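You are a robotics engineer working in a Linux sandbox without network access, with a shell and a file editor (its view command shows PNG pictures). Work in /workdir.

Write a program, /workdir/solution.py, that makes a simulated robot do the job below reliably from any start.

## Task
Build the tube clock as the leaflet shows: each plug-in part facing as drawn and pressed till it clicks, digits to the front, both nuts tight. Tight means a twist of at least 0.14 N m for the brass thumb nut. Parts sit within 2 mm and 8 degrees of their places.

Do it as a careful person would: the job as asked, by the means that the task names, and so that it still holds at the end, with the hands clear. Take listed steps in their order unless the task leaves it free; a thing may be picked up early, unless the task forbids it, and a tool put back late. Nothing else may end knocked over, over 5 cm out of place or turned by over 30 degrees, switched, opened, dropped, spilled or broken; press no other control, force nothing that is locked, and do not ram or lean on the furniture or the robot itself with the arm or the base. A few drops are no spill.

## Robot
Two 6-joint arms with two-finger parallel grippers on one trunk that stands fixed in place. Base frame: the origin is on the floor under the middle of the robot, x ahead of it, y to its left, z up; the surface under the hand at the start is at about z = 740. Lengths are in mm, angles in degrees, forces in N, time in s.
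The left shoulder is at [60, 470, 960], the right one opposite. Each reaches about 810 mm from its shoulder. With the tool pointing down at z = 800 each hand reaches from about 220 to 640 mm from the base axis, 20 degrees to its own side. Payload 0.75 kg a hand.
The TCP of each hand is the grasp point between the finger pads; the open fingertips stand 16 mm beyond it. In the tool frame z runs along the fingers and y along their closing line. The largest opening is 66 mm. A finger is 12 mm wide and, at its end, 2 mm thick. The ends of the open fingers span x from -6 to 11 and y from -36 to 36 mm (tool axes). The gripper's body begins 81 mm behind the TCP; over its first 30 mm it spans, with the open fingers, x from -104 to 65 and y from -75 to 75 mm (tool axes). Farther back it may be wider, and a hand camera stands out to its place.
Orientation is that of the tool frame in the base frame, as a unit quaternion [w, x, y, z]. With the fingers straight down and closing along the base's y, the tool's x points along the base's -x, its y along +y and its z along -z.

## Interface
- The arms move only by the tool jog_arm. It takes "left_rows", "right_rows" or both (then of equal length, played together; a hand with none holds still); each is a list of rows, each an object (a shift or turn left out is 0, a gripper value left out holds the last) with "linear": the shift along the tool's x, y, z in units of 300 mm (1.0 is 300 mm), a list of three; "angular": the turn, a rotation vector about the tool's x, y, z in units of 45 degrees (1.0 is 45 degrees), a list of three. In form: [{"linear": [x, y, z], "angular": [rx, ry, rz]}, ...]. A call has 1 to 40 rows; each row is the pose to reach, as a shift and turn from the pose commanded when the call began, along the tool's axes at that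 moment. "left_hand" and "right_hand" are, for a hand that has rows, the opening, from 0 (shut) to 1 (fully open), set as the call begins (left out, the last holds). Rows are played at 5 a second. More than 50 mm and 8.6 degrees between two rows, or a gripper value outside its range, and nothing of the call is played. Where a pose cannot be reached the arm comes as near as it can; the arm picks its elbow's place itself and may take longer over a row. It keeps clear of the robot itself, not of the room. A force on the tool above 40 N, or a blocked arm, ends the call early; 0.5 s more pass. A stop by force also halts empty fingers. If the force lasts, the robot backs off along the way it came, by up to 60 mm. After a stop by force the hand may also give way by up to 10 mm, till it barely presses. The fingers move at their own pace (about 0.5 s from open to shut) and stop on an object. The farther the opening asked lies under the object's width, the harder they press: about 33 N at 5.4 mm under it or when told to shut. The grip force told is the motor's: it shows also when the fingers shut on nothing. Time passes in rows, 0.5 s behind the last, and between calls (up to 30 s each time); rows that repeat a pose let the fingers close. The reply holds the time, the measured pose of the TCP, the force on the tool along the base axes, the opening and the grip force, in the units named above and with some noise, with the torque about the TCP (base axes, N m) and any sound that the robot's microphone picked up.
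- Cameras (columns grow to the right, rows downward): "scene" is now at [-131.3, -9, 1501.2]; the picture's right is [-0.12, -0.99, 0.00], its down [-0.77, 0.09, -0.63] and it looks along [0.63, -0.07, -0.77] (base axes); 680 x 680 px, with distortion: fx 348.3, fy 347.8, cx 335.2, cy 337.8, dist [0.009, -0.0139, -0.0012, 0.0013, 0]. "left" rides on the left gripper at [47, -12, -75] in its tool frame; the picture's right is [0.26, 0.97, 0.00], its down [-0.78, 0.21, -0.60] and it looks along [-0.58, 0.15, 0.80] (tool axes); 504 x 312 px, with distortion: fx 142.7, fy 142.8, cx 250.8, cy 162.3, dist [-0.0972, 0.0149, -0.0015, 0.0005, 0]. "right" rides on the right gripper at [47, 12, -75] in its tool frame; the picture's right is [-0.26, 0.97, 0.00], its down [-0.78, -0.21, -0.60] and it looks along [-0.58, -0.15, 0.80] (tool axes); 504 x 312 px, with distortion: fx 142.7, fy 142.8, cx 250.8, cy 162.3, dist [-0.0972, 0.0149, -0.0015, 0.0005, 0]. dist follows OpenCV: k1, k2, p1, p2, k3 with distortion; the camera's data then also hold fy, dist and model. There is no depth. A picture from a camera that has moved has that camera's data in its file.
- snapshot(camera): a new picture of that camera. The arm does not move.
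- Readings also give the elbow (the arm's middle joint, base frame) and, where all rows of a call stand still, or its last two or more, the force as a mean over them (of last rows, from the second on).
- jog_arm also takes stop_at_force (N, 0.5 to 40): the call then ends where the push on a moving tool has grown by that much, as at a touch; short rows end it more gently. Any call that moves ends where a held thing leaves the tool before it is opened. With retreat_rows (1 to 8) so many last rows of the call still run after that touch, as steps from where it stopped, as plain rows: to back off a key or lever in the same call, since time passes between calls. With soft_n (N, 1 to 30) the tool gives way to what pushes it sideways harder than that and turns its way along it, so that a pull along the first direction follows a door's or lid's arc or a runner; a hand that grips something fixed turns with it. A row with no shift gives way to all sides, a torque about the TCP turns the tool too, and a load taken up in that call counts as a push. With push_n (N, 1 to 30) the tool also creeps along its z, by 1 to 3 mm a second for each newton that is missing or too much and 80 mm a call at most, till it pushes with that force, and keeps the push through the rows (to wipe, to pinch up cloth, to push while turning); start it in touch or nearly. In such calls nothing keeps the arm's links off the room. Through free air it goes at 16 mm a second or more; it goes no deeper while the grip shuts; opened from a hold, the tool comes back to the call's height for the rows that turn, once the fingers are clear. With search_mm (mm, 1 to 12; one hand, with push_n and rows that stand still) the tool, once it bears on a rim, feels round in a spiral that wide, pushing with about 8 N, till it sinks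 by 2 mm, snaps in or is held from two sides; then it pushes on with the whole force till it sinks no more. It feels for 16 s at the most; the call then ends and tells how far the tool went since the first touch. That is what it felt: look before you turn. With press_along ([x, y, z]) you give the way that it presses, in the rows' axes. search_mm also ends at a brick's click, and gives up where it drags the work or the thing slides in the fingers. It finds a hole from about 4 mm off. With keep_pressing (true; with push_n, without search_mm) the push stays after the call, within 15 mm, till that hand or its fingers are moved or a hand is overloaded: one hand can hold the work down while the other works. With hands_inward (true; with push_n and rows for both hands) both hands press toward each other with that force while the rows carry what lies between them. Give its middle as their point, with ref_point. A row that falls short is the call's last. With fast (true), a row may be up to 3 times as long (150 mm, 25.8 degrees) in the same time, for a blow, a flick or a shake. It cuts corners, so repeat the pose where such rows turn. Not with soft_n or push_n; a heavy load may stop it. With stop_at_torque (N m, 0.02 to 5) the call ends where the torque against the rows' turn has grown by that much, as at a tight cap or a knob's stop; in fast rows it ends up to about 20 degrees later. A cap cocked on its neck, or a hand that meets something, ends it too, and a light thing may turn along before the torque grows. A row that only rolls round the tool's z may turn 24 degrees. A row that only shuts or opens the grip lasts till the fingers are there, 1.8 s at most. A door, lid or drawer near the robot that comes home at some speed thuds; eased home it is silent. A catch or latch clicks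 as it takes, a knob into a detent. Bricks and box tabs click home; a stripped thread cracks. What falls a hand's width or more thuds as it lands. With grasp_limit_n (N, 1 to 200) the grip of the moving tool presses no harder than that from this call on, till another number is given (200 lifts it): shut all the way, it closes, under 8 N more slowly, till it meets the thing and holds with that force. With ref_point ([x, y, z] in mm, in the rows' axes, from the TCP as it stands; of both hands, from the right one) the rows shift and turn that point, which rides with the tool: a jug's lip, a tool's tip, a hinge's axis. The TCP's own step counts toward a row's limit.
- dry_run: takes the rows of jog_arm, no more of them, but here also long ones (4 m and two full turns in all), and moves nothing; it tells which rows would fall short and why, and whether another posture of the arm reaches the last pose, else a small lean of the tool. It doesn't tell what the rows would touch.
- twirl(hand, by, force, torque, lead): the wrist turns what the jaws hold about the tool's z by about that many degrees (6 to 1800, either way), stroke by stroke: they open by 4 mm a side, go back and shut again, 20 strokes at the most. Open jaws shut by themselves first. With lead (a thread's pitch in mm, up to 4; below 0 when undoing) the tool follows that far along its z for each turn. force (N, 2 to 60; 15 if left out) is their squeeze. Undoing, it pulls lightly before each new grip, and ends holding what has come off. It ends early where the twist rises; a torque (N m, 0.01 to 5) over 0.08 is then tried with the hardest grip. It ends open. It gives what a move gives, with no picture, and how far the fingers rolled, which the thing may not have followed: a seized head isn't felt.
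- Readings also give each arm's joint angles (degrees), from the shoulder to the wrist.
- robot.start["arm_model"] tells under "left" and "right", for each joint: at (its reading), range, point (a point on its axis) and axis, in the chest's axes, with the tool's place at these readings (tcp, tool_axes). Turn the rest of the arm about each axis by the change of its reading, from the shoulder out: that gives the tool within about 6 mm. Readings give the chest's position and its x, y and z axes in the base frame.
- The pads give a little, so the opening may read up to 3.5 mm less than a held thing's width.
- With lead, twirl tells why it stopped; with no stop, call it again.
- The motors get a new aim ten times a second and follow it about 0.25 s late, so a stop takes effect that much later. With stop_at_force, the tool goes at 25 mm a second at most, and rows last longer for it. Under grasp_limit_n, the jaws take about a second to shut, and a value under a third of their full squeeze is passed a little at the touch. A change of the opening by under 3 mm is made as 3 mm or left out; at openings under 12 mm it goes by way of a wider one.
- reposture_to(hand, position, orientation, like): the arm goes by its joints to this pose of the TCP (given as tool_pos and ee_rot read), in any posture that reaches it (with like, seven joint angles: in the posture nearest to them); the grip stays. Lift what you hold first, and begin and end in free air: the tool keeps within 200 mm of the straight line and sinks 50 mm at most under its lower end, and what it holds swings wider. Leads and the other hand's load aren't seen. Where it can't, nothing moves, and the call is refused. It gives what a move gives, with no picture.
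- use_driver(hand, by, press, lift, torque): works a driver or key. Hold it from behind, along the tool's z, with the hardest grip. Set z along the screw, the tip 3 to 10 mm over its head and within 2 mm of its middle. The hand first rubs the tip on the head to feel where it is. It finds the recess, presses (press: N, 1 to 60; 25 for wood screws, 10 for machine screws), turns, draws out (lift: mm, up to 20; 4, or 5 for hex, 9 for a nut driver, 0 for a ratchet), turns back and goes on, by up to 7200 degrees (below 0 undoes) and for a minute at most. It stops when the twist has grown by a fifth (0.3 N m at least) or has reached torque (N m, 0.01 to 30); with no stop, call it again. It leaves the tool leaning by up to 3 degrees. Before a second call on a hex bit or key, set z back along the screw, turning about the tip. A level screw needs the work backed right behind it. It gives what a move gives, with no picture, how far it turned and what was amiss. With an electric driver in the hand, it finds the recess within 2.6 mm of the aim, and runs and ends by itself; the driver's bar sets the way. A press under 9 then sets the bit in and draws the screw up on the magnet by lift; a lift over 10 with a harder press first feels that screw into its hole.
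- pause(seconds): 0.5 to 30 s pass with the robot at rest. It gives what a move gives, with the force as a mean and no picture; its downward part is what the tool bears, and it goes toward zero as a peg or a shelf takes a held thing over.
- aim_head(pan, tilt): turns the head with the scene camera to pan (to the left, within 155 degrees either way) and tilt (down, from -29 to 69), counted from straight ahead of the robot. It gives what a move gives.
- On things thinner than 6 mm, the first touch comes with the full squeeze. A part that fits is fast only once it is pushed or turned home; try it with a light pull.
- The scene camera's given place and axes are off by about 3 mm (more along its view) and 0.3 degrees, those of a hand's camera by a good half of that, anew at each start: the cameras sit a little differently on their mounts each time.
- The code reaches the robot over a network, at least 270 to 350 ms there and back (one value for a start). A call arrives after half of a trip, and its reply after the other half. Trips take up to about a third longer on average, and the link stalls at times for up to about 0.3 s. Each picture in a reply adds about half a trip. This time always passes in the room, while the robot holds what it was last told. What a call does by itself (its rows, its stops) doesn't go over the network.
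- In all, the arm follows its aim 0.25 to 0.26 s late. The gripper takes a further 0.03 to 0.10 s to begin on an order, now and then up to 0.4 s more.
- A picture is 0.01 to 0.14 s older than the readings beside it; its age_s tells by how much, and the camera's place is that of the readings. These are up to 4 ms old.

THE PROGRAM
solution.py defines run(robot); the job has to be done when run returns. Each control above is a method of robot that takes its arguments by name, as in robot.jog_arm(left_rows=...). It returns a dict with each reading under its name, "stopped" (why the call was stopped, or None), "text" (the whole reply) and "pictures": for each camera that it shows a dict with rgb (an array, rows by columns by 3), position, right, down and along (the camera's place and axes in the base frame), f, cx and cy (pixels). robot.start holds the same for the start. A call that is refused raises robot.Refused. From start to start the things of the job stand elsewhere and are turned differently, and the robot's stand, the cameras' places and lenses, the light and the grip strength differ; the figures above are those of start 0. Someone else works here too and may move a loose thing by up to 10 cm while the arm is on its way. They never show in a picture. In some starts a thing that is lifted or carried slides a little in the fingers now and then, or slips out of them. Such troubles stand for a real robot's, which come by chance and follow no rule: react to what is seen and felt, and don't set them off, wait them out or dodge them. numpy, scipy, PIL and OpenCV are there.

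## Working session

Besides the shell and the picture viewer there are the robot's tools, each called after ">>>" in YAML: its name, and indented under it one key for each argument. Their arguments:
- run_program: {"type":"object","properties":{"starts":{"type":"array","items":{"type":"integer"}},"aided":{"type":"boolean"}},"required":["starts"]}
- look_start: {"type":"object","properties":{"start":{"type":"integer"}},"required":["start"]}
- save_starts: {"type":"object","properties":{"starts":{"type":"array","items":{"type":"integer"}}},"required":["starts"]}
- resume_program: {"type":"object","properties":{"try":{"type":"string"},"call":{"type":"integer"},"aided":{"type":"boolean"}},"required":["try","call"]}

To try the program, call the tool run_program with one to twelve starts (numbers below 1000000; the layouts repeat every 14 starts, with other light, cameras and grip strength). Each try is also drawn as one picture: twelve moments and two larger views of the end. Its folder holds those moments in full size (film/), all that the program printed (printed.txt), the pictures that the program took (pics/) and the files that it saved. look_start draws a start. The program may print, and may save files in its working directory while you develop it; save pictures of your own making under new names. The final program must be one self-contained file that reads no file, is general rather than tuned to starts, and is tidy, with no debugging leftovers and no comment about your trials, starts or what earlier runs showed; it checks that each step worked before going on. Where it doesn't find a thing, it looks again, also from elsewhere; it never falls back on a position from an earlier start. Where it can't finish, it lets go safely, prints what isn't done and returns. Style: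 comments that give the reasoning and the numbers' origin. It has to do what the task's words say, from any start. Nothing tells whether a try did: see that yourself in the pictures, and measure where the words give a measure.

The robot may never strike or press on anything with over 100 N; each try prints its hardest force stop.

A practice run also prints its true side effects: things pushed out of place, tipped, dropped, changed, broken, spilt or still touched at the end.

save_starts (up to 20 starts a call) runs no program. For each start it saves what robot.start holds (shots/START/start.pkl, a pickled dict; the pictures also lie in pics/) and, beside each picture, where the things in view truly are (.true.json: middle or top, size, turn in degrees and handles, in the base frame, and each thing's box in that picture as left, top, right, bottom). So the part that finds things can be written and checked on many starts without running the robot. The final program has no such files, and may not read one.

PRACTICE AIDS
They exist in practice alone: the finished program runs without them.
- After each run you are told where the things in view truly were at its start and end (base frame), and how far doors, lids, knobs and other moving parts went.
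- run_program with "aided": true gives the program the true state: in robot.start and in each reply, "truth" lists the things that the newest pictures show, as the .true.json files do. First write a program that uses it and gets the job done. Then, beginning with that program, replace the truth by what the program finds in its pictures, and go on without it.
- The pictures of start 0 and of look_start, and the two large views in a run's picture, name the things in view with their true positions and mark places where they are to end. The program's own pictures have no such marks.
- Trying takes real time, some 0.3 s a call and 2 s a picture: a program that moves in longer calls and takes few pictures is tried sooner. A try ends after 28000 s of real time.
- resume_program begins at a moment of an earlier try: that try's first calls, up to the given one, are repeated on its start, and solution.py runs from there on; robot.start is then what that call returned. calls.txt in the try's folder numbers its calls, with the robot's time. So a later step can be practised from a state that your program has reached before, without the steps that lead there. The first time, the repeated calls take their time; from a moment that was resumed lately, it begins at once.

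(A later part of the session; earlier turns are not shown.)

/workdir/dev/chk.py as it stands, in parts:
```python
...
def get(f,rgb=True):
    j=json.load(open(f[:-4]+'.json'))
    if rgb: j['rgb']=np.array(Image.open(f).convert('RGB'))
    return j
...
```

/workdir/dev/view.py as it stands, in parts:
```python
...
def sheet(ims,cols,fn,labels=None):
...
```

View /workdir/v/b.png

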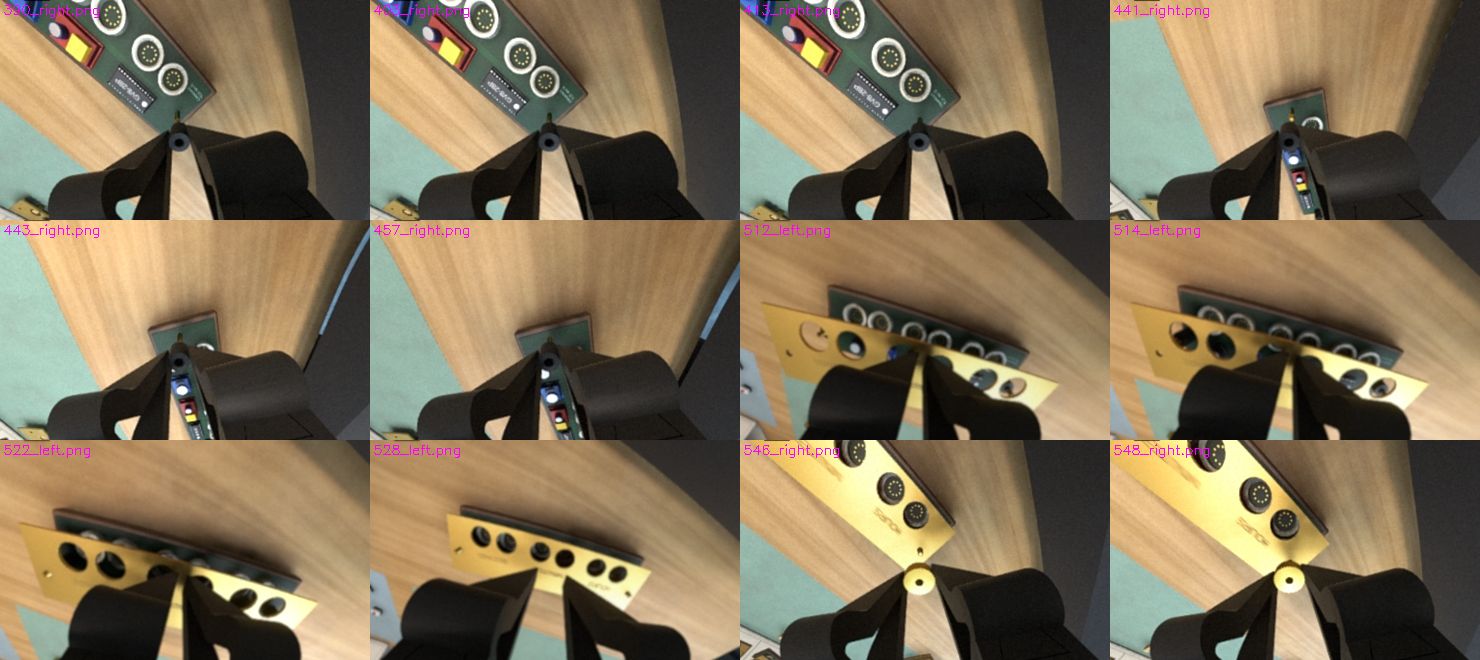

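>>> run_program:
  starts: [98,99,101,95,91,114,107,76,88,96]

```text
start 98: the program ran to its end; ended at 2302 s after 1016 calls; force stops 0; side effects: none; picture: runs/076_start98/film.png
truly, at the start (base frame, mm): clock base middle [434.0, -39.0, 764.0], turned -152.0 degrees; gold cover plate middle [605.0, -13.0, 753.0], turned -89.0 degrees; black sleeve middle [484.0, -231.0, 749.0], turned 68.0 degrees; controller chip middle [505.0, -190.0, 744.0], turned 167.0 degrees; red power module middle [443.0, -223.0, 748.0], turned -167.0 degrees; blue timer module middle [395.0, -189.0, 746.0], turned -110.0 degrees; round buzzer middle [355.0, -350.0, 746.0], turned 79.0 degrees; brass thumb nut middle [548.0, -293.0, 746.0], turned -114.0 degrees; brass thumb nut middle [641.0, -190.0, 746.0], turned -85.0 degrees; digit tube middle [571.0, 262.0, 778.0], turned -89.0 degrees; digit tube middle [565.0, 216.0, 778.0], turned -111.0 degrees; digit tube middle [559.0, 170.0, 778.0], turned -72.0 degrees; digit tube middle [622.0, 255.0, 778.0], turned -102.0 degrees; digit tube middle [616.0, 209.0, 778.0], turned -85.0 degrees; digit tube middle [610.0, 164.0, 778.0], turned -125.0 degrees; tube rack middle [590.0, 213.0, 748.0], turned -97.0 degrees
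truly, at the end (base frame, mm): clock base middle [297.0, -21.0, 764.0], turned -96.0 degrees; gold cover plate middle [297.0, -21.0, 778.0], turned -96.0 degrees; black sleeve middle [290.0, -118.0, 767.0], turned 93.0 degrees; brass thumb nut middle [290.0, -118.0, 786.0], turned -104.0 degrees; brass thumb nut middle [311.0, 75.0, 786.0], turned -72.0 degrees; digit tube middle [291.0, 54.0, 791.0], turned -95.0 degrees; digit tube middle [281.0, -32.0, 791.0], turned -97.0 degrees; digit tube middle [284.0, -6.0, 791.0], turned -95.0 degrees; digit tube middle [288.0, 28.0, 791.0], turned -96.0 degrees; digit tube middle [277.0, -67.0, 791.0], turned -96.0 degrees; digit tube middle [275.0, -93.0, 791.0], turned -96.0 degrees; key switch middle [483.0, -451.0, 748.0], turned -81.0 degrees; key switch middle [483.0, -503.0, 748.0], turned -97.0 degrees; key switch middle [483.0, -555.0, 748.0], turned -86.0 degrees; green solder spool middle [542.0, 390.0, 754.0], turned -75.0 degrees; key switch middle [545.0, -451.0, 748.0], turned -100.0 degrees
truly, parts that move: brown shipping carton right bottom flap turns from 90 (shut) to 0 (open) degrees: -0 at the start, -0 to -0 on the way, -0 at the end; brown shipping carton back bottom flap turns from 90 (shut) to 0 (open) degrees: 0 at the start, 0 to 0 on the way, 0 at the end
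chip: in place
red module: in place
blue module: in place
buzzer: in place
sleeve: in place
sleeve: in place
plate: in place
nut: in place
nut: in place
nut: tight at 0.2 N m
nut: tight at 0.2 N m
tube: in place
tube: in place
tube: in place
tube: in place
tube: in place
Trouble: a pose is beyond the left arm's reach.
tube: in place
tube: 0 degrees from the front
tube: 0 degrees from the front
tube: 2 degrees from the front
tube: 1 degrees from the front
tube: 2 degrees from the front
tube: 2 degrees from the front
The clock is built.

start 99: the program ran to its end; ended at 2394 s after 1038 calls; force stops 0; side effects: none; picture: runs/076_start99/film.png
truly, at the start (base frame, mm): clock base middle [426.0, -153.0, 764.0], turned 174.0 degrees; gold cover plate middle [624.0, 43.0, 753.0], turned -94.0 degrees; black sleeve middle [566.0, -166.0, 749.0], turned 168.0 degrees; black sleeve middle [315.0, -241.0, 749.0], turned -10.0 degrees; controller chip middle [606.0, -303.0, 744.0], turned 158.0 degrees; red power module middle [535.0, -29.0, 748.0], turned 82.0 degrees; blue timer module middle [738.0, -293.0, 746.0], turned 67.0 degrees; round buzzer middle [463.0, -72.0, 746.0], turned -28.0 degrees; brass thumb nut middle [582.0, -234.0, 746.0], turned 48.0 degrees; brass thumb nut middle [655.0, -287.0, 746.0], turned 168.0 degrees; digit tube middle [412.0, 138.0, 778.0], turned -70.0 degrees; digit tube middle [422.0, 93.0, 778.0], turned -92.0 degrees; digit tube middle [432.0, 48.0, 778.0], turned -53.0 degrees; digit tube middle [463.0, 149.0, 778.0], turned -83.0 degrees; digit tube middle [473.0, 104.0, 778.0], turned -66.0 degrees; digit tube middle [483.0, 59.0, 778.0], turned -106.0 degrees
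truly, at the end (base frame, mm): clock base middle [292.0, -24.0, 764.0], turned -91.0 degrees; gold cover plate middle [292.0, -24.0, 778.0], turned -91.0 degrees; black sleeve middle [295.0, -121.0, 767.0], turned 10.0 degrees; brass thumb nut middle [294.0, -121.0, 786.0], turned 52.0 degrees; brass thumb nut middle [297.0, 73.0, 786.0], turned -160.0 degrees; digit tube middle [279.0, 51.0, 791.0], turned -91.0 degrees; digit tube middle [279.0, 25.0, 791.0], turned -91.0 degrees; digit tube middle [278.0, -36.0, 791.0], turned -90.0 degrees; digit tube middle [278.0, -10.0, 791.0], turned -91.0 degrees; digit tube middle [277.0, -71.0, 791.0], turned -91.0 degrees; digit tube middle [277.0, -97.0, 791.0], turned -91.0 degrees; key switch middle [483.0, -451.0, 748.0], turned -81.0 degrees; key switch middle [483.0, -503.0, 748.0], turned -97.0 degrees; key switch middle [483.0, -555.0, 748.0], turned -86.0 degrees; green solder spool middle [542.0, 390.0, 754.0], turned -75.0 degrees; key switch middle [545.0, -451.0, 748.0], turned -100.0 degrees
Trouble: the base is no longer in the hand.
chip: in place
red module: in place
blue module: in place
buzzer: in place
Trouble: the sleeve is not where it was.
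sleeve: in place
sleeve: in place
plate: in place
nut: in place
nut: in place
nut: tight at 0.2 N m
nut: tight at 0.2 N m
tube: in place
tube: in place
tube: in place
tube: in place
tube: in place
tube: in place
tube: 3 degrees from the front
tube: 1 degrees from the front
tube: 1 degrees from the front
tube: 2 degrees from the front
tube: 0 degrees from the front
tube: 2 degrees from the front
The clock is built.

start 101: the program ran to its end; ended at 2447 s after 1030 calls; force stops 0; side effects: none; picture: runs/076_start101/film.png
truly, at the start (base frame, mm): clock base middle [342.0, 34.0, 764.0], turned -97.0 degrees; gold cover plate middle [581.0, -183.0, 753.0], turned -87.0 degrees; black sleeve middle [531.0, -321.0, 749.0], turned -61.0 degrees; black sleeve middle [402.0, -107.0, 749.0], turned -158.0 degrees; controller chip middle [601.0, -464.0, 744.0], turned -64.0 degrees; red power module middle [513.0, -164.0, 748.0], turned 82.0 degrees; blue timer module middle [401.0, -186.0, 746.0], turned -144.0 degrees; brass thumb nut middle [591.0, -337.0, 746.0], turned -116.0 degrees; brass thumb nut middle [668.0, -280.0, 746.0], turned -100.0 degrees; digit tube middle [472.0, 145.0, 778.0], turned -83.0 degrees; digit tube middle [471.0, 99.0, 778.0], turned -105.0 degrees; digit tube middle [470.0, 53.0, 778.0], turned -66.0 degrees; digit tube middle [524.0, 144.0, 778.0], turned -96.0 degrees; digit tube middle [523.0, 98.0, 778.0], turned -79.0 degrees; digit tube middle [522.0, 52.0, 778.0], turned -119.0 degrees; cover rest middle [581.0, -183.0, 746.0], turned -89.0 degrees
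truly, at the end (base frame, mm): clock base middle [337.0, 47.0, 764.0], turned -106.0 degrees; gold cover plate middle [338.0, 47.0, 778.0], turned -105.0 degrees; black sleeve middle [315.0, -47.0, 767.0], turned -143.0 degrees; brass thumb nut middle [315.0, -48.0, 786.0], turned -116.0 degrees; brass thumb nut middle [367.0, 139.0, 786.0], turned -68.0 degrees; digit tube middle [327.0, 63.0, 791.0], turned -106.0 degrees; digit tube middle [311.0, 4.0, 791.0], turned -106.0 degrees; digit tube middle [304.0, -21.0, 791.0], turned -105.0 degrees; digit tube middle [337.0, 97.0, 791.0], turned -106.0 degrees; digit tube middle [320.0, 38.0, 791.0], turned -105.0 degrees; digit tube middle [344.0, 122.0, 791.0], turned -105.0 degrees; key switch middle [483.0, -501.0, 748.0], turned -81.0 degrees; key switch middle [483.0, -553.0, 748.0], turned -97.0 degrees; key switch middle [483.0, -605.0, 748.0], turned -86.0 degrees; green solder spool middle [542.0, 340.0, 754.0], turned -75.0 degrees; key switch middle [545.0, -501.0, 748.0], turned -100.0 degrees
chip: in place
red module: in place
blue module: in place
buzzer: in place
sleeve: in place
sleeve: in place
plate: in place
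nut: in place
nut: in place
nut: tight at 0.2 N m
nut: tight at 0.2 N m
tube: in place
tube: in place
tube: in place
tube: in place
tube: in place
tube: in place
tube: 2 degrees from the front
tube: 2 degrees from the front
tube: 2 degrees from the front
tube: 1 degrees from the front
tube: 2 degrees from the front
tube: 3 degrees from the front
The clock is built.

start 95: the program ran to its end; ended at 2975 s after 1265 calls; force stops 0; side effects: none; picture: runs/076_start95/film.png
truly, at the start (base frame, mm): clock base middle [500.0, -107.0, 764.0], turned -74.0 degrees; gold cover plate middle [617.0, 42.0, 753.0], turned -87.0 degrees; black sleeve middle [644.0, -150.0, 749.0], turned -6.0 degrees; black sleeve middle [525.0, -278.0, 749.0], turned -25.0 degrees; controller chip middle [291.0, -165.0, 744.0], turned 46.0 degrees; red power module middle [477.0, 152.0, 748.0], turned -113.0 degrees; blue timer module middle [468.0, -265.0, 746.0], turned -163.0 degrees; brass thumb nut middle [640.0, -101.0, 746.0], turned -55.0 degrees; brass thumb nut middle [680.0, -205.0, 746.0], turned 118.0 degrees; digit tube middle [436.0, 304.0, 778.0], turned -73.0 degrees; digit tube middle [443.0, 259.0, 778.0], turned -95.0 degrees; digit tube middle [450.0, 213.0, 778.0], turned -56.0 degrees; digit tube middle [488.0, 312.0, 778.0], turned -86.0 degrees; digit tube middle [495.0, 267.0, 778.0], turned -69.0 degrees; digit tube middle [502.0, 221.0, 778.0], turned -109.0 degrees; key switch middle [483.0, -351.0, 748.0], turned -81.0 degrees
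truly, at the end (base frame, mm): clock base middle [292.0, 0.0, 764.0], turned -96.0 degrees; gold cover plate middle [292.0, 0.0, 778.0], turned -96.0 degrees; black sleeve middle [286.0, -97.0, 767.0], turned 18.0 degrees; brass thumb nut middle [286.0, -97.0, 786.0], turned -38.0 degrees; brass thumb nut middle [306.0, 96.0, 786.0], turned 100.0 degrees; digit tube middle [286.0, 75.0, 791.0], turned -95.0 degrees; digit tube middle [283.0, 49.0, 791.0], turned -95.0 degrees; digit tube middle [273.0, -46.0, 791.0], turned -98.0 degrees; digit tube middle [270.0, -72.0, 791.0], turned -96.0 degrees; digit tube middle [280.0, 14.0, 791.0], turned -96.0 degrees; digit tube middle [277.0, -11.0, 791.0], turned -96.0 degrees; key switch middle [483.0, -455.0, 748.0], turned -86.0 degrees; key switch middle [483.0, -403.0, 748.0], turned -97.0 degrees; key switch middle [483.0, -351.0, 748.0], turned -81.0 degrees; tube rack middle [470.0, 264.0, 748.0], turned -82.0 degrees; key switch middle [545.0, -455.0, 748.0], turned -93.0 degrees
Trouble: the chip is not where it was.
Trouble: the chip is out of reach.
Trouble: no chip lies there.
chip: in place
red module: in place
blue module: in place
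buzzer: in place
sleeve: in place
sleeve: in place
plate: in place
nut: in place
nut: in place
nut: tight at 0.2 N m
nut: tight at 0.2 N m
tube: in place
tube: in place
tube: in place
tube: in place
tube: in place
tube: in place
tube: 1 degrees from the front
tube: 3 degrees from the front
tube: 1 degrees from the front
tube: 2 degrees from the front
tube: 1 degrees from the front
tube: 3 degrees from the front
The clock is built.

start 91: the program ran to its end; ended at 2580 s after 1092 calls; force stops 0; side effects: none; picture: runs/076_start91/film.png
truly, at the start (base frame, mm): clock base middle [349.0, -84.0, 764.0], turned 102.0 degrees; gold cover plate middle [659.0, 88.0, 753.0], turned -99.0 degrees; black sleeve middle [519.0, -86.0, 749.0], turned -143.0 degrees; black sleeve middle [679.0, -136.0, 749.0], turned 83.0 degrees; controller chip middle [676.0, -337.0, 744.0], turned 146.0 degrees; red power module middle [494.0, -353.0, 748.0], turned 171.0 degrees; blue timer module middle [519.0, -42.0, 746.0], turned -141.0 degrees; brass thumb nut middle [629.0, -144.0, 746.0], turned -69.0 degrees; brass thumb nut middle [606.0, -244.0, 746.0], turned 77.0 degrees; digit tube middle [494.0, 302.0, 778.0], turned -73.0 degrees; digit tube middle [502.0, 256.0, 778.0], turned -95.0 degrees; digit tube middle [509.0, 211.0, 778.0], turned -56.0 degrees; digit tube middle [545.0, 310.0, 778.0], turned -86.0 degrees; digit tube middle [553.0, 265.0, 778.0], turned -69.0 degrees; digit tube middle [560.0, 219.0, 778.0], turned -109.0 degrees; key switch middle [533.0, -401.0, 748.0], turned -81.0 degrees
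truly, at the end (base frame, mm): clock base middle [300.0, -22.0, 764.0], turned -94.0 degrees; gold cover plate middle [301.0, -22.0, 778.0], turned -94.0 degrees; black sleeve middle [297.0, -119.0, 767.0], turned 77.0 degrees; brass thumb nut middle [297.0, -119.0, 786.0], turned -67.0 degrees; brass thumb nut middle [311.0, 74.0, 786.0], turned 89.0 degrees; digit tube middle [292.0, 53.0, 791.0], turned -94.0 degrees; digit tube middle [290.0, 27.0, 791.0], turned -95.0 degrees; digit tube middle [287.0, -8.0, 791.0], turned -95.0 degrees; digit tube middle [285.0, -34.0, 791.0], turned -94.0 degrees; digit tube middle [283.0, -69.0, 791.0], turned -95.0 degrees; digit tube middle [281.0, -95.0, 791.0], turned -98.0 degrees; key switch middle [533.0, -401.0, 748.0], turned -81.0 degrees; key switch middle [533.0, -453.0, 748.0], turned -97.0 degrees; key switch middle [533.0, -505.0, 748.0], turned -86.0 degrees; tube rack middle [525.0, 261.0, 748.0], turned -81.0 degrees; green solder spool middle [592.0, 440.0, 754.0], turned -75.0 degrees
chip: in place
red module: in place
blue module: in place
buzzer: in place
sleeve: in place
sleeve: in place
Trouble: a finger has come down on something.
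plate: in place
nut: in place
nut: in place
nut: tight at 0.2 N m
nut: tight at 0.2 N m
tube: in place
tube: in place
tube: in place
tube: in place
tube: in place
tube: in place
tube: 0 degrees from the front
tube: 1 degrees from the front
tube: 2 degrees from the front
tube: 3 degrees from the front
tube: 3 degrees from the front
tube: 0 degrees from the front
The clock is built.

start 114: the program ran to its end; ended at 2454 s after 1044 calls; force stops 0; side effects: none; picture: runs/076_start114/film.png
truly, at the start (base frame, mm): clock base middle [379.0, 91.0, 764.0], turned 174.0 degrees; gold cover plate middle [632.0, 31.0, 753.0], turned -77.0 degrees; black sleeve middle [499.0, -94.0, 749.0], turned 99.0 degrees; black sleeve middle [668.0, -220.0, 749.0], turned 145.0 degrees; controller chip middle [476.0, -176.0, 744.0], turned 81.0 degrees; red power module middle [540.0, -108.0, 748.0], turned 18.0 degrees; blue timer module middle [285.0, -76.0, 746.0], turned -132.0 degrees; brass thumb nut middle [530.0, -187.0, 746.0], turned 118.0 degrees; brass thumb nut middle [618.0, -185.0, 746.0], turned -106.0 degrees; digit tube middle [526.0, 293.0, 778.0], turned -45.0 degrees; digit tube middle [554.0, 256.0, 778.0], turned -67.0 degrees; digit tube middle [581.0, 219.0, 778.0], turned -28.0 degrees; digit tube middle [568.0, 324.0, 778.0], turned -58.0 degrees; digit tube middle [595.0, 287.0, 778.0], turned -41.0 degrees; digit tube middle [623.0, 250.0, 778.0], turned -81.0 degrees; key switch middle [483.0, -351.0, 748.0], turned -81.0 degrees
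truly, at the end (base frame, mm): clock base middle [341.0, 4.0, 764.0], turned -93.0 degrees; gold cover plate middle [341.0, 3.0, 778.0], turned -93.0 degrees; black sleeve middle [340.0, -94.0, 767.0], turned 97.0 degrees; brass thumb nut middle [340.0, -93.0, 786.0], turned 106.0 degrees; brass thumb nut middle [350.0, 101.0, 786.0], turned -105.0 degrees; digit tube middle [326.0, -8.0, 791.0], turned -92.0 degrees; digit tube middle [327.0, 18.0, 791.0], turned -94.0 degrees; digit tube middle [329.0, 52.0, 791.0], turned -93.0 degrees; digit tube middle [330.0, 78.0, 791.0], turned -94.0 degrees; digit tube middle [324.0, -43.0, 791.0], turned -93.0 degrees; digit tube middle [323.0, -69.0, 791.0], turned -93.0 degrees; key switch middle [483.0, -455.0, 748.0], turned -86.0 degrees; key switch middle [483.0, -403.0, 748.0], turned -97.0 degrees; key switch middle [483.0, -351.0, 748.0], turned -81.0 degrees; green solder spool middle [542.0, 490.0, 754.0], turned -75.0 degrees; key switch middle [545.0, -455.0, 748.0], turned -93.0 degrees
chip: in place
red module: in place
Trouble: the blue module is not where it was.
Trouble: the blue module is not where it was.
blue module: in place
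buzzer: in place
sleeve: in place
sleeve: in place
plate: in place
nut: in place
nut: in place
nut: tight at 0.2 N m
nut: tight at 0.2 N m
tube: in place
tube: in place
tube: in place
tube: in place
tube: in place
tube: in place
tube: 1 degrees from the front
tube: 1 degrees from the front
tube: 2 degrees from the front
tube: 1 degrees from the front
tube: 1 degrees from the front
tube: 1 degrees from the front
The clock is built.

start 107: the program ran to its end; ended at 2499 s after 1077 calls; force stops 0; side effects: none; picture: runs/076_start107/film.png
truly, at the start (base frame, mm): clock base middle [319.0, -158.0, 764.0], turned -97.0 degrees; gold cover plate middle [591.0, 47.0, 753.0], turned -91.0 degrees; black sleeve middle [444.0, -260.0, 749.0], turned -166.0 degrees; black sleeve middle [409.0, -56.0, 749.0], turned -157.0 degrees; controller chip middle [451.0, 43.0, 744.0], turned 74.0 degrees; red power module middle [472.0, -114.0, 748.0], turned -15.0 degrees; blue timer module middle [653.0, -416.0, 746.0], turned 104.0 degrees; brass thumb nut middle [563.0, -255.0, 746.0], turned -18.0 degrees; brass thumb nut middle [659.0, -135.0, 746.0], turned -87.0 degrees; digit tube middle [400.0, 260.0, 778.0], turned -77.0 degrees; digit tube middle [404.0, 214.0, 778.0], turned -99.0 degrees; digit tube middle [408.0, 168.0, 778.0], turned -60.0 degrees; digit tube middle [451.0, 264.0, 778.0], turned -90.0 degrees; digit tube middle [456.0, 219.0, 778.0], turned -73.0 degrees; digit tube middle [460.0, 173.0, 778.0], turned -113.0 degrees; tube rack middle [430.0, 216.0, 748.0], turned -85.0 degrees
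truly, at the end (base frame, mm): clock base middle [300.0, -15.0, 764.0], turned -96.0 degrees; gold cover plate middle [300.0, -15.0, 778.0], turned -96.0 degrees; black sleeve middle [294.0, -112.0, 767.0], turned -132.0 degrees; brass thumb nut middle [294.0, -112.0, 786.0], turned -17.0 degrees; brass thumb nut middle [314.0, 81.0, 786.0], turned -48.0 degrees; digit tube middle [294.0, 60.0, 791.0], turned -97.0 degrees; digit tube middle [291.0, 34.0, 791.0], turned -97.0 degrees; digit tube middle [285.0, -27.0, 791.0], turned -96.0 degrees; digit tube middle [287.0, -1.0, 791.0], turned -96.0 degrees; digit tube middle [281.0, -61.0, 791.0], turned -96.0 degrees; digit tube middle [278.0, -87.0, 791.0], turned -97.0 degrees; key switch middle [483.0, -451.0, 748.0], turned -81.0 degrees; key switch middle [483.0, -503.0, 748.0], turned -97.0 degrees; key switch middle [483.0, -555.0, 748.0], turned -86.0 degrees; green solder spool middle [542.0, 390.0, 754.0], turned -75.0 degrees; key switch middle [545.0, -451.0, 748.0], turned -100.0 degrees
chip: in place
Trouble: the red module is not where it was.
red module: in place
blue module: in place
buzzer: in place
sleeve: in place
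sleeve: in place
plate: in place
nut: in place
nut: in place
nut: tight at 0.2 N m
nut: tight at 0.2 N m
tube: in place
tube: in place
tube: in place
tube: in place
tube: in place
tube: in place
tube: 3 degrees from the front
tube: 1 degrees from the front
tube: 1 degrees from the front
tube: 3 degrees from the front
tube: 2 degrees from the front
tube: 1 degrees from the front
The clock is built.

start 76: the program ran to its end; ended at 2510 s after 1108 calls; force stops 0; side effects: none; picture: runs/076_start76/film.png
truly, at the start (base frame, mm): clock base middle [513.0, 69.0, 764.0], turned -96.0 degrees; gold cover plate middle [632.0, 96.0, 753.0], turned -96.0 degrees; black sleeve middle [415.0, -185.0, 749.0], turned 15.0 degrees; black sleeve middle [362.0, -196.0, 749.0], turned -161.0 degrees; controller chip middle [353.0, 21.0, 744.0], turned 77.0 degrees; red power module middle [514.0, -91.0, 748.0], turned 116.0 degrees; blue timer module middle [438.0, -74.0, 746.0], turned -103.0 degrees; round buzzer middle [390.0, -40.0, 746.0], turned 162.0 degrees; brass thumb nut middle [571.0, -205.0, 746.0], turned -110.0 degrees; brass thumb nut middle [655.0, -165.0, 746.0], turned -142.0 degrees; digit tube middle [461.0, 353.0, 778.0], turned -99.0 degrees; digit tube middle [448.0, 309.0, 778.0], turned -121.0 degrees; digit tube middle [435.0, 265.0, 778.0], turned -82.0 degrees; digit tube middle [511.0, 338.0, 778.0], turned -112.0 degrees; digit tube middle [498.0, 294.0, 778.0], turned -95.0 degrees; digit tube middle [485.0, 250.0, 778.0], turned -135.0 degrees
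truly, at the end (base frame, mm): clock base middle [303.0, -17.0, 764.0], turned -95.0 degrees; gold cover plate middle [304.0, -16.0, 778.0], turned -95.0 degrees; black sleeve middle [298.0, -113.0, 767.0], turned -136.0 degrees; brass thumb nut middle [298.0, -114.0, 786.0], turned -107.0 degrees; brass thumb nut middle [316.0, 80.0, 786.0], turned -127.0 degrees; digit tube middle [288.0, -28.0, 791.0], turned -95.0 degrees; digit tube middle [294.0, 32.0, 791.0], turned -94.0 degrees; digit tube middle [296.0, 58.0, 791.0], turned -95.0 degrees; digit tube middle [283.0, -89.0, 791.0], turned -95.0 degrees; digit tube middle [285.0, -63.0, 791.0], turned -95.0 degrees; digit tube middle [291.0, -2.0, 791.0], turned -94.0 degrees; key switch middle [483.0, -455.0, 748.0], turned -86.0 degrees; key switch middle [483.0, -403.0, 748.0], turned -97.0 degrees; key switch middle [483.0, -351.0, 748.0], turned -81.0 degrees; tube rack middle [474.0, 301.0, 748.0], turned -107.0 degrees; green solder spool middle [542.0, 490.0, 754.0], turned -75.0 degrees
chip: in place
Trouble: the red module is not where it was.
red module: in place
blue module: in place
buzzer: in place
sleeve: in place
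sleeve: in place
plate: in place
nut: in place
nut: in place
nut: tight at 0.2 N m
nut: tight at 0.2 N m
tube: in place
tube: in place
tube: in place
tube: in place
tube: in place
tube: in place
tube: 0 degrees from the front
tube: 2 degrees from the front
tube: 1 degrees from the front
tube: 3 degrees from the front
tube: 1 degrees from the front
tube: 1 degrees from the front
The clock is built.

start 88: the program ran to its end; ended at 2469 s after 1047 calls; force stops 0; side effects: none; picture: runs/076_start88/film.png
truly, at the start (base frame, mm): clock base middle [343.0, -11.0, 764.0], turned -47.0 degrees; gold cover plate middle [585.0, -96.0, 753.0], turned -102.0 degrees; black sleeve middle [486.0, 45.0, 749.0], turned 128.0 degrees; black sleeve middle [488.0, -126.0, 749.0], turned 14.0 degrees; controller chip middle [473.0, -290.0, 744.0], turned -166.0 degrees; red power module middle [631.0, -372.0, 748.0], turned 3.0 degrees; blue timer module middle [489.0, -165.0, 746.0], turned 68.0 degrees; round buzzer middle [335.0, -241.0, 746.0], turned -146.0 degrees; brass thumb nut middle [561.0, -244.0, 746.0], turned 4.0 degrees; brass thumb nut middle [758.0, -325.0, 746.0], turned 104.0 degrees; digit tube middle [362.0, 228.0, 778.0], turned -58.0 degrees; digit tube middle [381.0, 186.0, 778.0], turned -80.0 degrees; digit tube middle [400.0, 144.0, 778.0], turned -41.0 degrees; digit tube middle [410.0, 249.0, 778.0], turned -71.0 degrees; digit tube middle [428.0, 207.0, 778.0], turned -54.0 degrees; digit tube middle [447.0, 165.0, 778.0], turned -94.0 degrees
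truly, at the end (base frame, mm): clock base middle [303.0, 2.0, 764.0], turned -98.0 degrees; gold cover plate middle [303.0, 3.0, 778.0], turned -98.0 degrees; black sleeve middle [293.0, -94.0, 767.0], turned 35.0 degrees; brass thumb nut middle [293.0, -94.0, 786.0], turned 7.0 degrees; brass thumb nut middle [320.0, 98.0, 786.0], turned 56.0 degrees; digit tube middle [282.0, -43.0, 791.0], turned -96.0 degrees; digit tube middle [279.0, -69.0, 791.0], turned -97.0 degrees; digit tube middle [287.0, -9.0, 791.0], turned -98.0 degrees; digit tube middle [290.0, 17.0, 791.0], turned -98.0 degrees; digit tube middle [295.0, 52.0, 791.0], turned -96.0 degrees; digit tube middle [299.0, 77.0, 791.0], turned -98.0 degrees; key switch middle [483.0, -451.0, 748.0], turned -81.0 degrees; key switch middle [483.0, -503.0, 748.0], turned -97.0 degrees; key switch middle [483.0, -555.0, 748.0], turned -86.0 degrees; green solder spool middle [542.0, 390.0, 754.0], turned -75.0 degrees; key switch middle [545.0, -451.0, 748.0], turned -100.0 degrees
chip: in place
red module: in place
Trouble: the blue module is not where it was.
blue module: in place
buzzer: in place
sleeve: in place
sleeve: in place
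plate: in place
nut: in place
nut: in place
nut: tight at 0.2 N m
nut: tight at 0.2 N m
tube: in place
tube: in place
tube: in place
tube: in place
tube: in place
tube: in place
tube: 4 degrees from the front
tube: 4 degrees from the front
tube: 2 degrees from the front
tube: 2 degrees from the front
tube: 4 degrees from the front
tube: 2 degrees from the front
The clock is built.

start 96: the program ran to its end; ended at 1823 s after 592 calls; force stops 0; side effects: none; picture: runs/076_start96/film.png
truly, at the start (base frame, mm): clock base middle [495.0, -213.0, 764.0], turned 0.0 degrees; gold cover plate middle [553.0, -34.0, 753.0], turned -68.0 degrees; black sleeve middle [498.0, -319.0, 749.0], turned 147.0 degrees; black sleeve middle [753.0, -316.0, 749.0], turned -13.0 degrees; controller chip middle [320.0, -29.0, 744.0], turned 56.0 degrees; red power module middle [551.0, -288.0, 748.0], turned 177.0 degrees; blue timer module middle [340.0, -85.0, 746.0], turned 169.0 degrees; round buzzer middle [364.0, 16.0, 746.0], turned -117.0 degrees; brass thumb nut middle [646.0, -211.0, 746.0], turned -124.0 degrees; brass thumb nut middle [606.0, -329.0, 746.0], turned 39.0 degrees; digit tube middle [450.0, 196.0, 778.0], turned -44.0 degrees; digit tube middle [479.0, 160.0, 778.0], turned -66.0 degrees; digit tube middle [507.0, 124.0, 778.0], turned -27.0 degrees; digit tube middle [491.0, 228.0, 778.0], turned -57.0 degrees; digit tube middle [520.0, 192.0, 778.0], turned -40.0 degrees; digit tube middle [548.0, 156.0, 778.0], turned -80.0 degrees
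truly, at the end (base frame, mm): clock base middle [300.0, -14.0, 769.0], turned -90.0 degrees; gold cover plate middle [553.0, -34.0, 753.0], turned -68.0 degrees; black sleeve middle [498.0, -319.0, 749.0], turned 147.0 degrees; black sleeve middle [753.0, -316.0, 749.0], turned -13.0 degrees; red power module middle [551.0, -288.0, 748.0], turned 177.0 degrees; blue timer module middle [414.0, -71.0, 746.0], turned 150.0 degrees; round buzzer middle [364.0, 16.0, 746.0], turned -117.0 degrees; brass thumb nut middle [646.0, -211.0, 746.0], turned -124.0 degrees; brass thumb nut middle [606.0, -329.0, 746.0], turned 39.0 degrees; digit tube middle [450.0, 196.0, 778.0], turned -44.0 degrees; digit tube middle [479.0, 160.0, 778.0], turned -66.0 degrees; digit tube middle [507.0, 124.0, 778.0], turned -27.0 degrees; digit tube middle [491.0, 228.0, 778.0], turned -57.0 degrees; digit tube middle [520.0, 192.0, 778.0], turned -40.0 degrees; digit tube middle [548.0, 156.0, 778.0], turned -80.0 degrees; key switch middle [483.0, -451.0, 748.0], turned -81.0 degrees
Trouble: the chip is out of reach.
Trouble: the upturned chip is out of reach.
Trouble: no chip lies there.
Trouble: no chip lies there.
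Trouble: the chip is out of reach.
Trouble: the chip is out of reach.
Trouble: the chip is out of reach.
Trouble: no chip lies there.
Trouble: no chip lies there.
Trouble: no chip lies there.
Trouble: no chip lies there.
Trouble: no chip lies there.
Trouble: no chip lies there.
Trouble: no chip lies there.
Trouble: the chip is out of reach.
Trouble: the chip is out of reach.
Trouble: the chip is out of reach.
Trouble: no chip lies there.
Trouble: no chip lies there.
Trouble: no chip lies there.
Not done: 1 x chip, 1 x red module, 1 x blue module, 1 x buzzer, 2 x sleeve, 1 x plate, 2 x nut, 6 x tube.
```

```bash
cd /workdir; cmp solution.py dev/clean_076.py && echo same; cd dev; export OMP_NUM_THREADS=1; (timeout 240 python chk2.py 076 > /tmp/chk2.out 2>&1; cp ../v/a.png ../v/mods076.png) > /dev/null 2>&1 &
cd /workdir; ls runs/076_start96/pics | grep png | head -45 | tr '\n' ' '; sed -n '/def place_base/,/def check_lie/p' src/85_steps.py; sed -n '/def spare_places/,/def shift/p' src/82_handling.py
```

```text
same
000_left.png 000_right.png 000_scene.png 004_scene.png 008_right.png 011_right.png 013_right.png 016_right.png 019_right.png 022_right.png 025_right.png 029_right.png 031_right.png 043_right.png 062_right.png 064_right.png 074_right.png 078_right.png 092_scene.png 096_right.png 098_right.png 101_right.png 106_left.png 108_left.png 111_left.png 113_left.png 116_left.png 118_left.png 121_left.png 126_right.png 130_right.png 132_right.png 137_right.png 139_right.png 144_scene.png 147_right.png 149_right.png 152_right.png 156_right.png 158_right.png 162_right.png 165_right.png 169_scene.png 172_right.png 174_right.png     def place_base(self):
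        """Carries the base to a free place near the work place; small parts that lie there are moved off first."""
        bench, hemmed_in = self.bench, self.in_the_way(self.bench.base)

        def cost(place):
            off = gap(place, WORK_PLACE)
            # Moving a small part weighs as much as 60 mm of distance; the others cannot be moved.
            return 0.2 * abs(off[0]) + 0.15 * abs(off[1]) + 0.2 * abs(off[5]) + sum(
                100 if thing in hemmed_in or thing.racked or thing.kind.large else 12
                for thing in self.in_the_way(place))

        place = min((nudged(WORK_PLACE, (x, y, 0, 0, 0, yaw)) for x in range(0, 61, 15) for y in range(-40, 61, 20)
                     for yaw in (0, -10, 10)), key=cost)
        for thing in self.in_the_way(place):
            if thing not in hemmed_in:
                self.check_lie(thing)
                self.shift(thing, place)
        taken = self.take(Thing(KINDS["base"], upright(bench.base, TABLE)), [(0, place)])
        if taken is None:
            raise Trouble("the base is out of reach")
        self.see_held(taken[0], taken[0].look())
        self.set_down(*taken)

    def check_lie(self, thing):
    def spare_places(self, thing, avoid, hand_over=False):
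        """Goals for a part on the open table, with room round them.

        They are near the part and within easy reach of an arm; to hand it over, they are as near as can be to both.
        """
        bench = self.bench
        # The base is given 20 mm more all round, and a place 38 mm: half of an open hand and the part's own doubt.
        boxes = bench.boxes(thing) + [(avoid, (130, 55, 20))] + [(pose(place), (12, 10)) for place in bench.clutter]
        places = []
        for place in (np.array([x, y, TABLE]) for x in range(290, 521, 25) for y in range(-375, 276, 25)):
            reaches = [norm((place - arm.shoulder)[:2]) for arm in self.ready()]
            if room_around(place[None] + 5 * Z, boxes) > 38 and (hand_over or min(reaches) < 540):
                places.append((0.05 * max(reaches) if hand_over else 0.01 * norm(place - thing.frame[:3, 3]), place))
        goals = [(cost, level(*place, yaw))
                 for cost, place in sorted(places, key=first_of)[:12] for yaw in ALL_ROUND[::2]]
        if thing.kind.fallen:
            # It has to be rolled on from there.
            tool = rolling_grip(thing.kind, 45).tool
            goals = [(cost + min(30, room_cost(goal @ tool, 40, boxes)
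                                 + min(reach_cost(arm, goal @ tool) for arm in self.ready())), goal)
                     for cost, goal in goals]
        return goals

    def shift(self, thing, avoid, hand_over=False):
```

View /workdir/runs/076_start96/film.png

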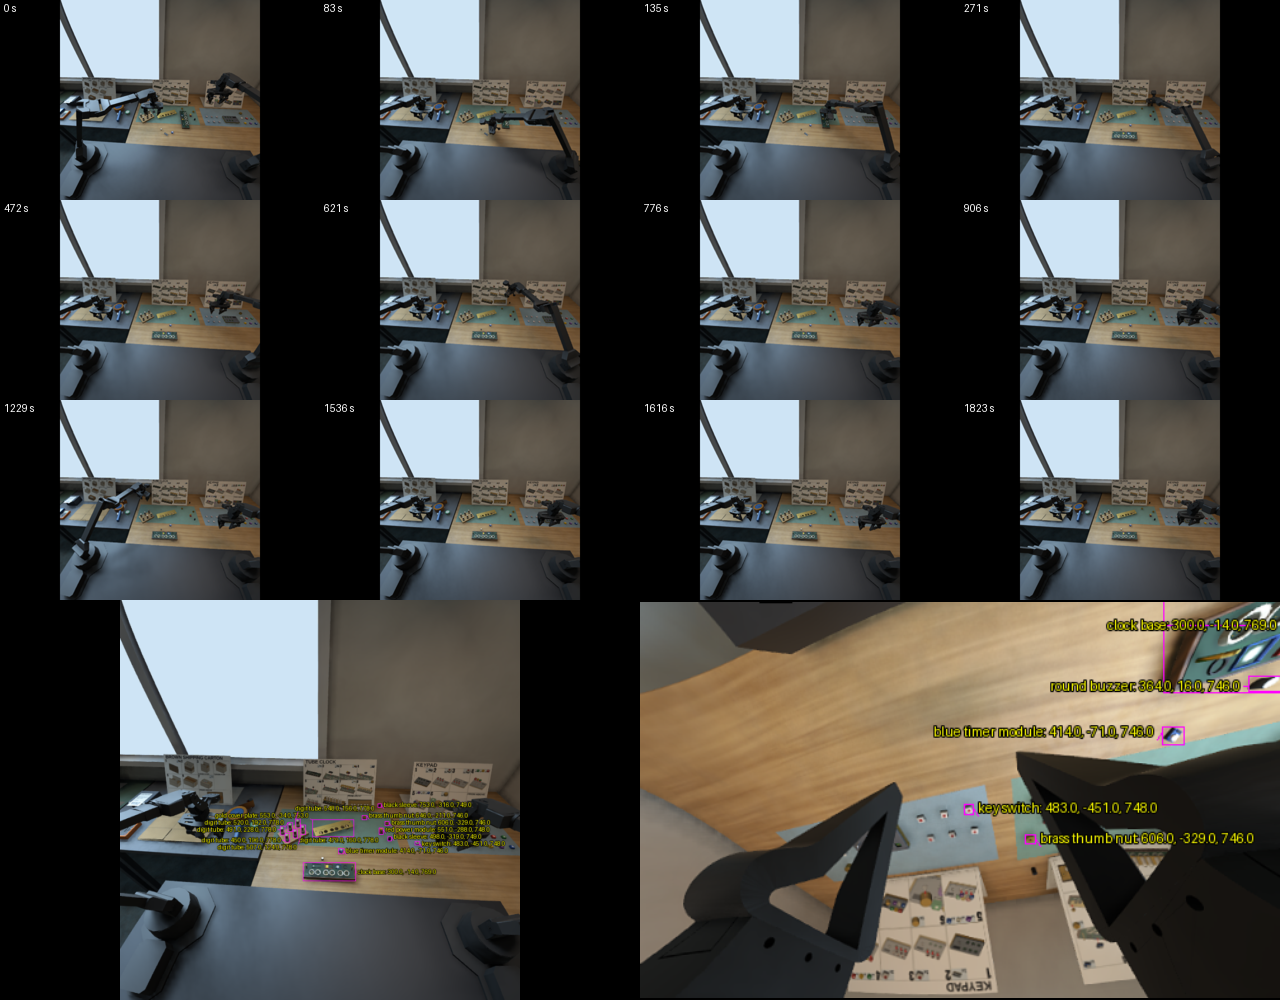

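```bash
cd /workdir/dev; export OMP_NUM_THREADS=1; cat > m15.py <<'E'
from chk import *
d='/workdir/runs/076_start96/pics/'
N=['004_scene','029_right','074_right','078_right','092_scene','096_right']
ims=[get(d+n+'.png')['rgb'] for n in N]
ims=[up(i[350:480,250:460],2.4) if i.shape[0]>600 else i for i in ims]
sheet(ims,3,'/workdir/v/b.png',N)
E
python m15.py; for i in $(seq 1 36); do [ -f ../v/mods076.png ] && break; sleep 5; done; cat /tmp/chk2.out; ls -la ../v/mods076.png
```

```text
ls: cannot access '../v/mods076.png': No such file or directory
```

View /workdir/v/b.png

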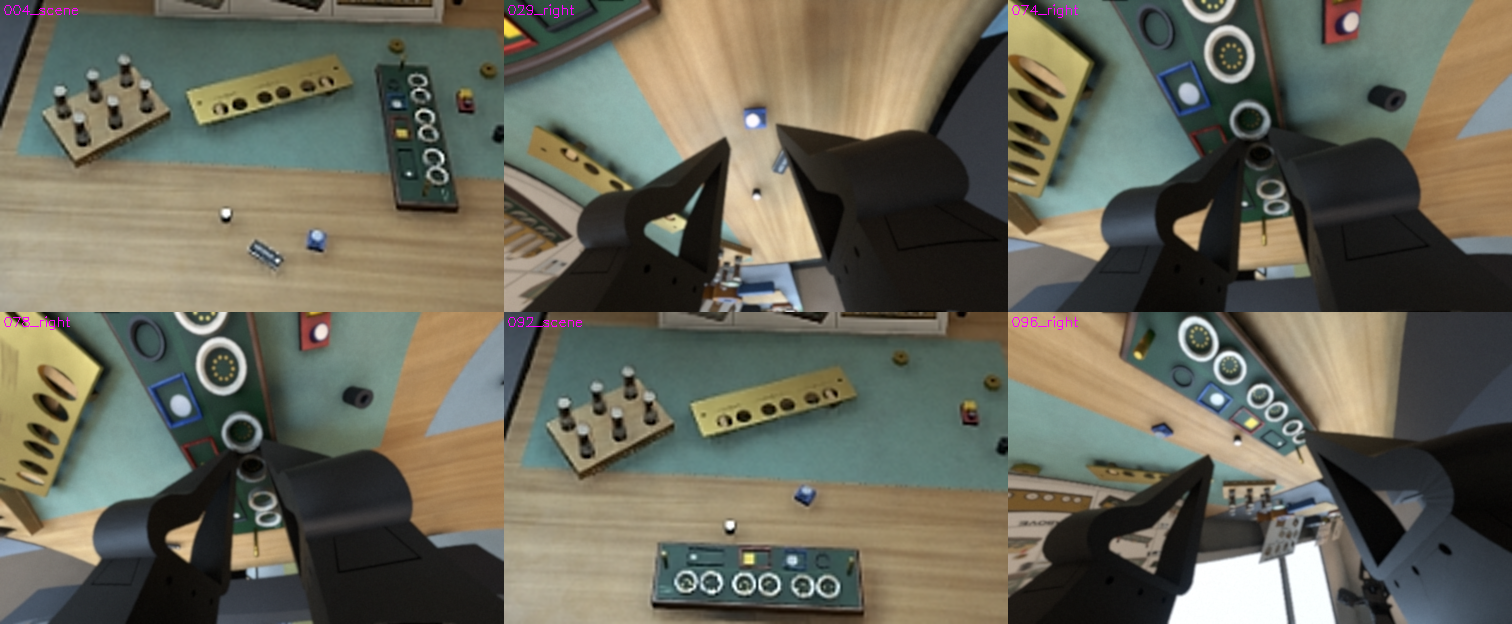

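View /workdir/v/mods076.png

```text
The path /workdir/v/mods076.png does not exist. Please provide a valid path.
```

View /workdir/runs/076_start91/film.png

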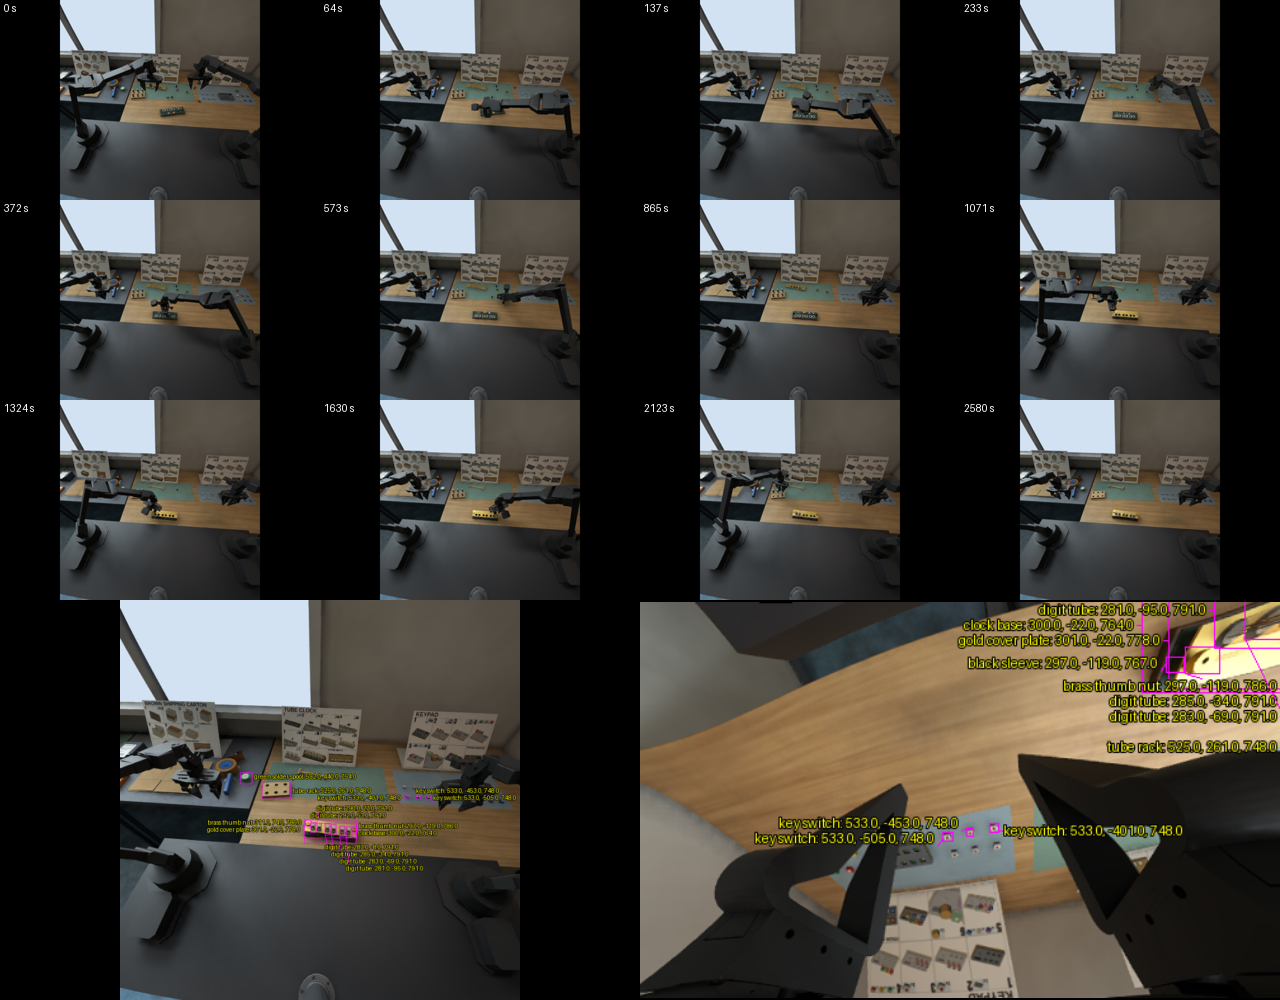

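```bash
cd /workdir; for i in $(seq 1 12); do [ -f v/mods076.png ] && break; sleep 4; done; ls -la --time-style=full-iso v/a.png v/mods076.png v/mods073.png; cmp v/mods076.png v/mods073.png && echo STALE; cat /tmp/chk2.out; cat dev/chk2.py; pgrep -af chk2
```

```text
-rw-r--r-- 1 agent agent 693113 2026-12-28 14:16:12.205054327 +0000 v/a.png
-rw-r--r-- 1 agent agent 793811 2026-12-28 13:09:59.410286854 +0000 v/mods073.png
-rw-r--r-- 1 agent agent 693113 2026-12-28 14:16:12.343623629 +0000 v/mods076.png
v/mods076.png v/mods073.png differ: byte 44, line 3
# For unaided runs: each module in its socket, redrawn from above out of the picture that shows it best.
from chk import *
import multiprocessing as mp
NAMES4=['chip','red module','blue module','buzzer']
SEATS={n:level(*dict(STEPS)[n][0]) for n in NAMES4}
TOPS={'chip':7.9,'red module':12,'blue module':9,'buzzer':12}
def one(d):
    best={}; base=level(300,-15,TABLE,-90); L={}; M={}
    for side in ('left','right'):
        j=get(f'{d}/pics/000_{side}.png'); L[side]=Lens(j)
    for f in pics(d):
        n=int(os.path.basename(f).split('_')[0])
        if 'scene' in f or not 180<n<560: continue
        c=campose(get(f,False)); side='left' if 'left' in f else 'right'
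        tip=c[:3,3]+c[:3,:3]@np.array([0,-10,100.])
        if not (abs(tip[0]-320)<130 and abs(tip[1])<220 and tip[2]<880): continue
        j=get(f); dark=np.zeros(j['rgb'].shape[:2],bool); dark[250:]=1
        sh=Shot(j['rgb'],L[side],c,dark)
        model=BLOCK+[s.moved(x,RING_Y,0) for x in RINGS for s in RING]
        found=max((slide(sh,model,base@level(0,0,0,y),35,1.5) for y in (0,6,-6)),key=first_of)
        m=fit(sh,model,found[1],(10,10,10,5,5,5),(3,1.5,0.7,0),rounds=5)
        if m.score<0.3: continue
        for name in NAMES4:
            k=KINDS[name]; fr=m.frame@SEATS[name]
            a=fit(sh,k.solids,fr,(1.5,1.5,1,1,1,.01 if k.round else 3),(1,0))
            px=sh.cover(k.solids,a.frame,0).sum()
            if px<150 or a.shown<.8: continue
            q=merit(a,k.solids)
            b=fit(sh,k.solids,fr@level(0,0,0,180),(1.5,1.5,1,1,1,.01 if k.round else 3),(1,0)); qb=merit(b,k.solids)
            v=max(q,qb)+min(px,900)/6000
            if v>best.get(name,(0,))[0]:
                g=np.stack(np.meshgrid(np.linspace(-22,22,176),np.linspace(14,-14,112)),-1); P=carry(fr,np.dstack([g,np.full(g.shape[:2],TOPS[name])]))
                best[name]=(v,cv2.remap(j['rgb'],sh.pixels(P).astype(np.float32),None,cv2.INTER_CUBIC),f'{d[-2:]} #{n} {q:.2f}/{qb:.2f}')
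    return [best.get(n,(0,np.zeros((112,176,3)),'none'))[1:] for n in NAMES4]
if __name__=='__main__':
    with mp.Pool(2) as p: R=sum(p.map(one,sorted(glob.glob(f'/workdir/runs/{sys.argv[1]}_*')),1),[])
    sheet([r[0] for r in R],8,'/workdir/v/a.png',[r[1] for r in R])
```

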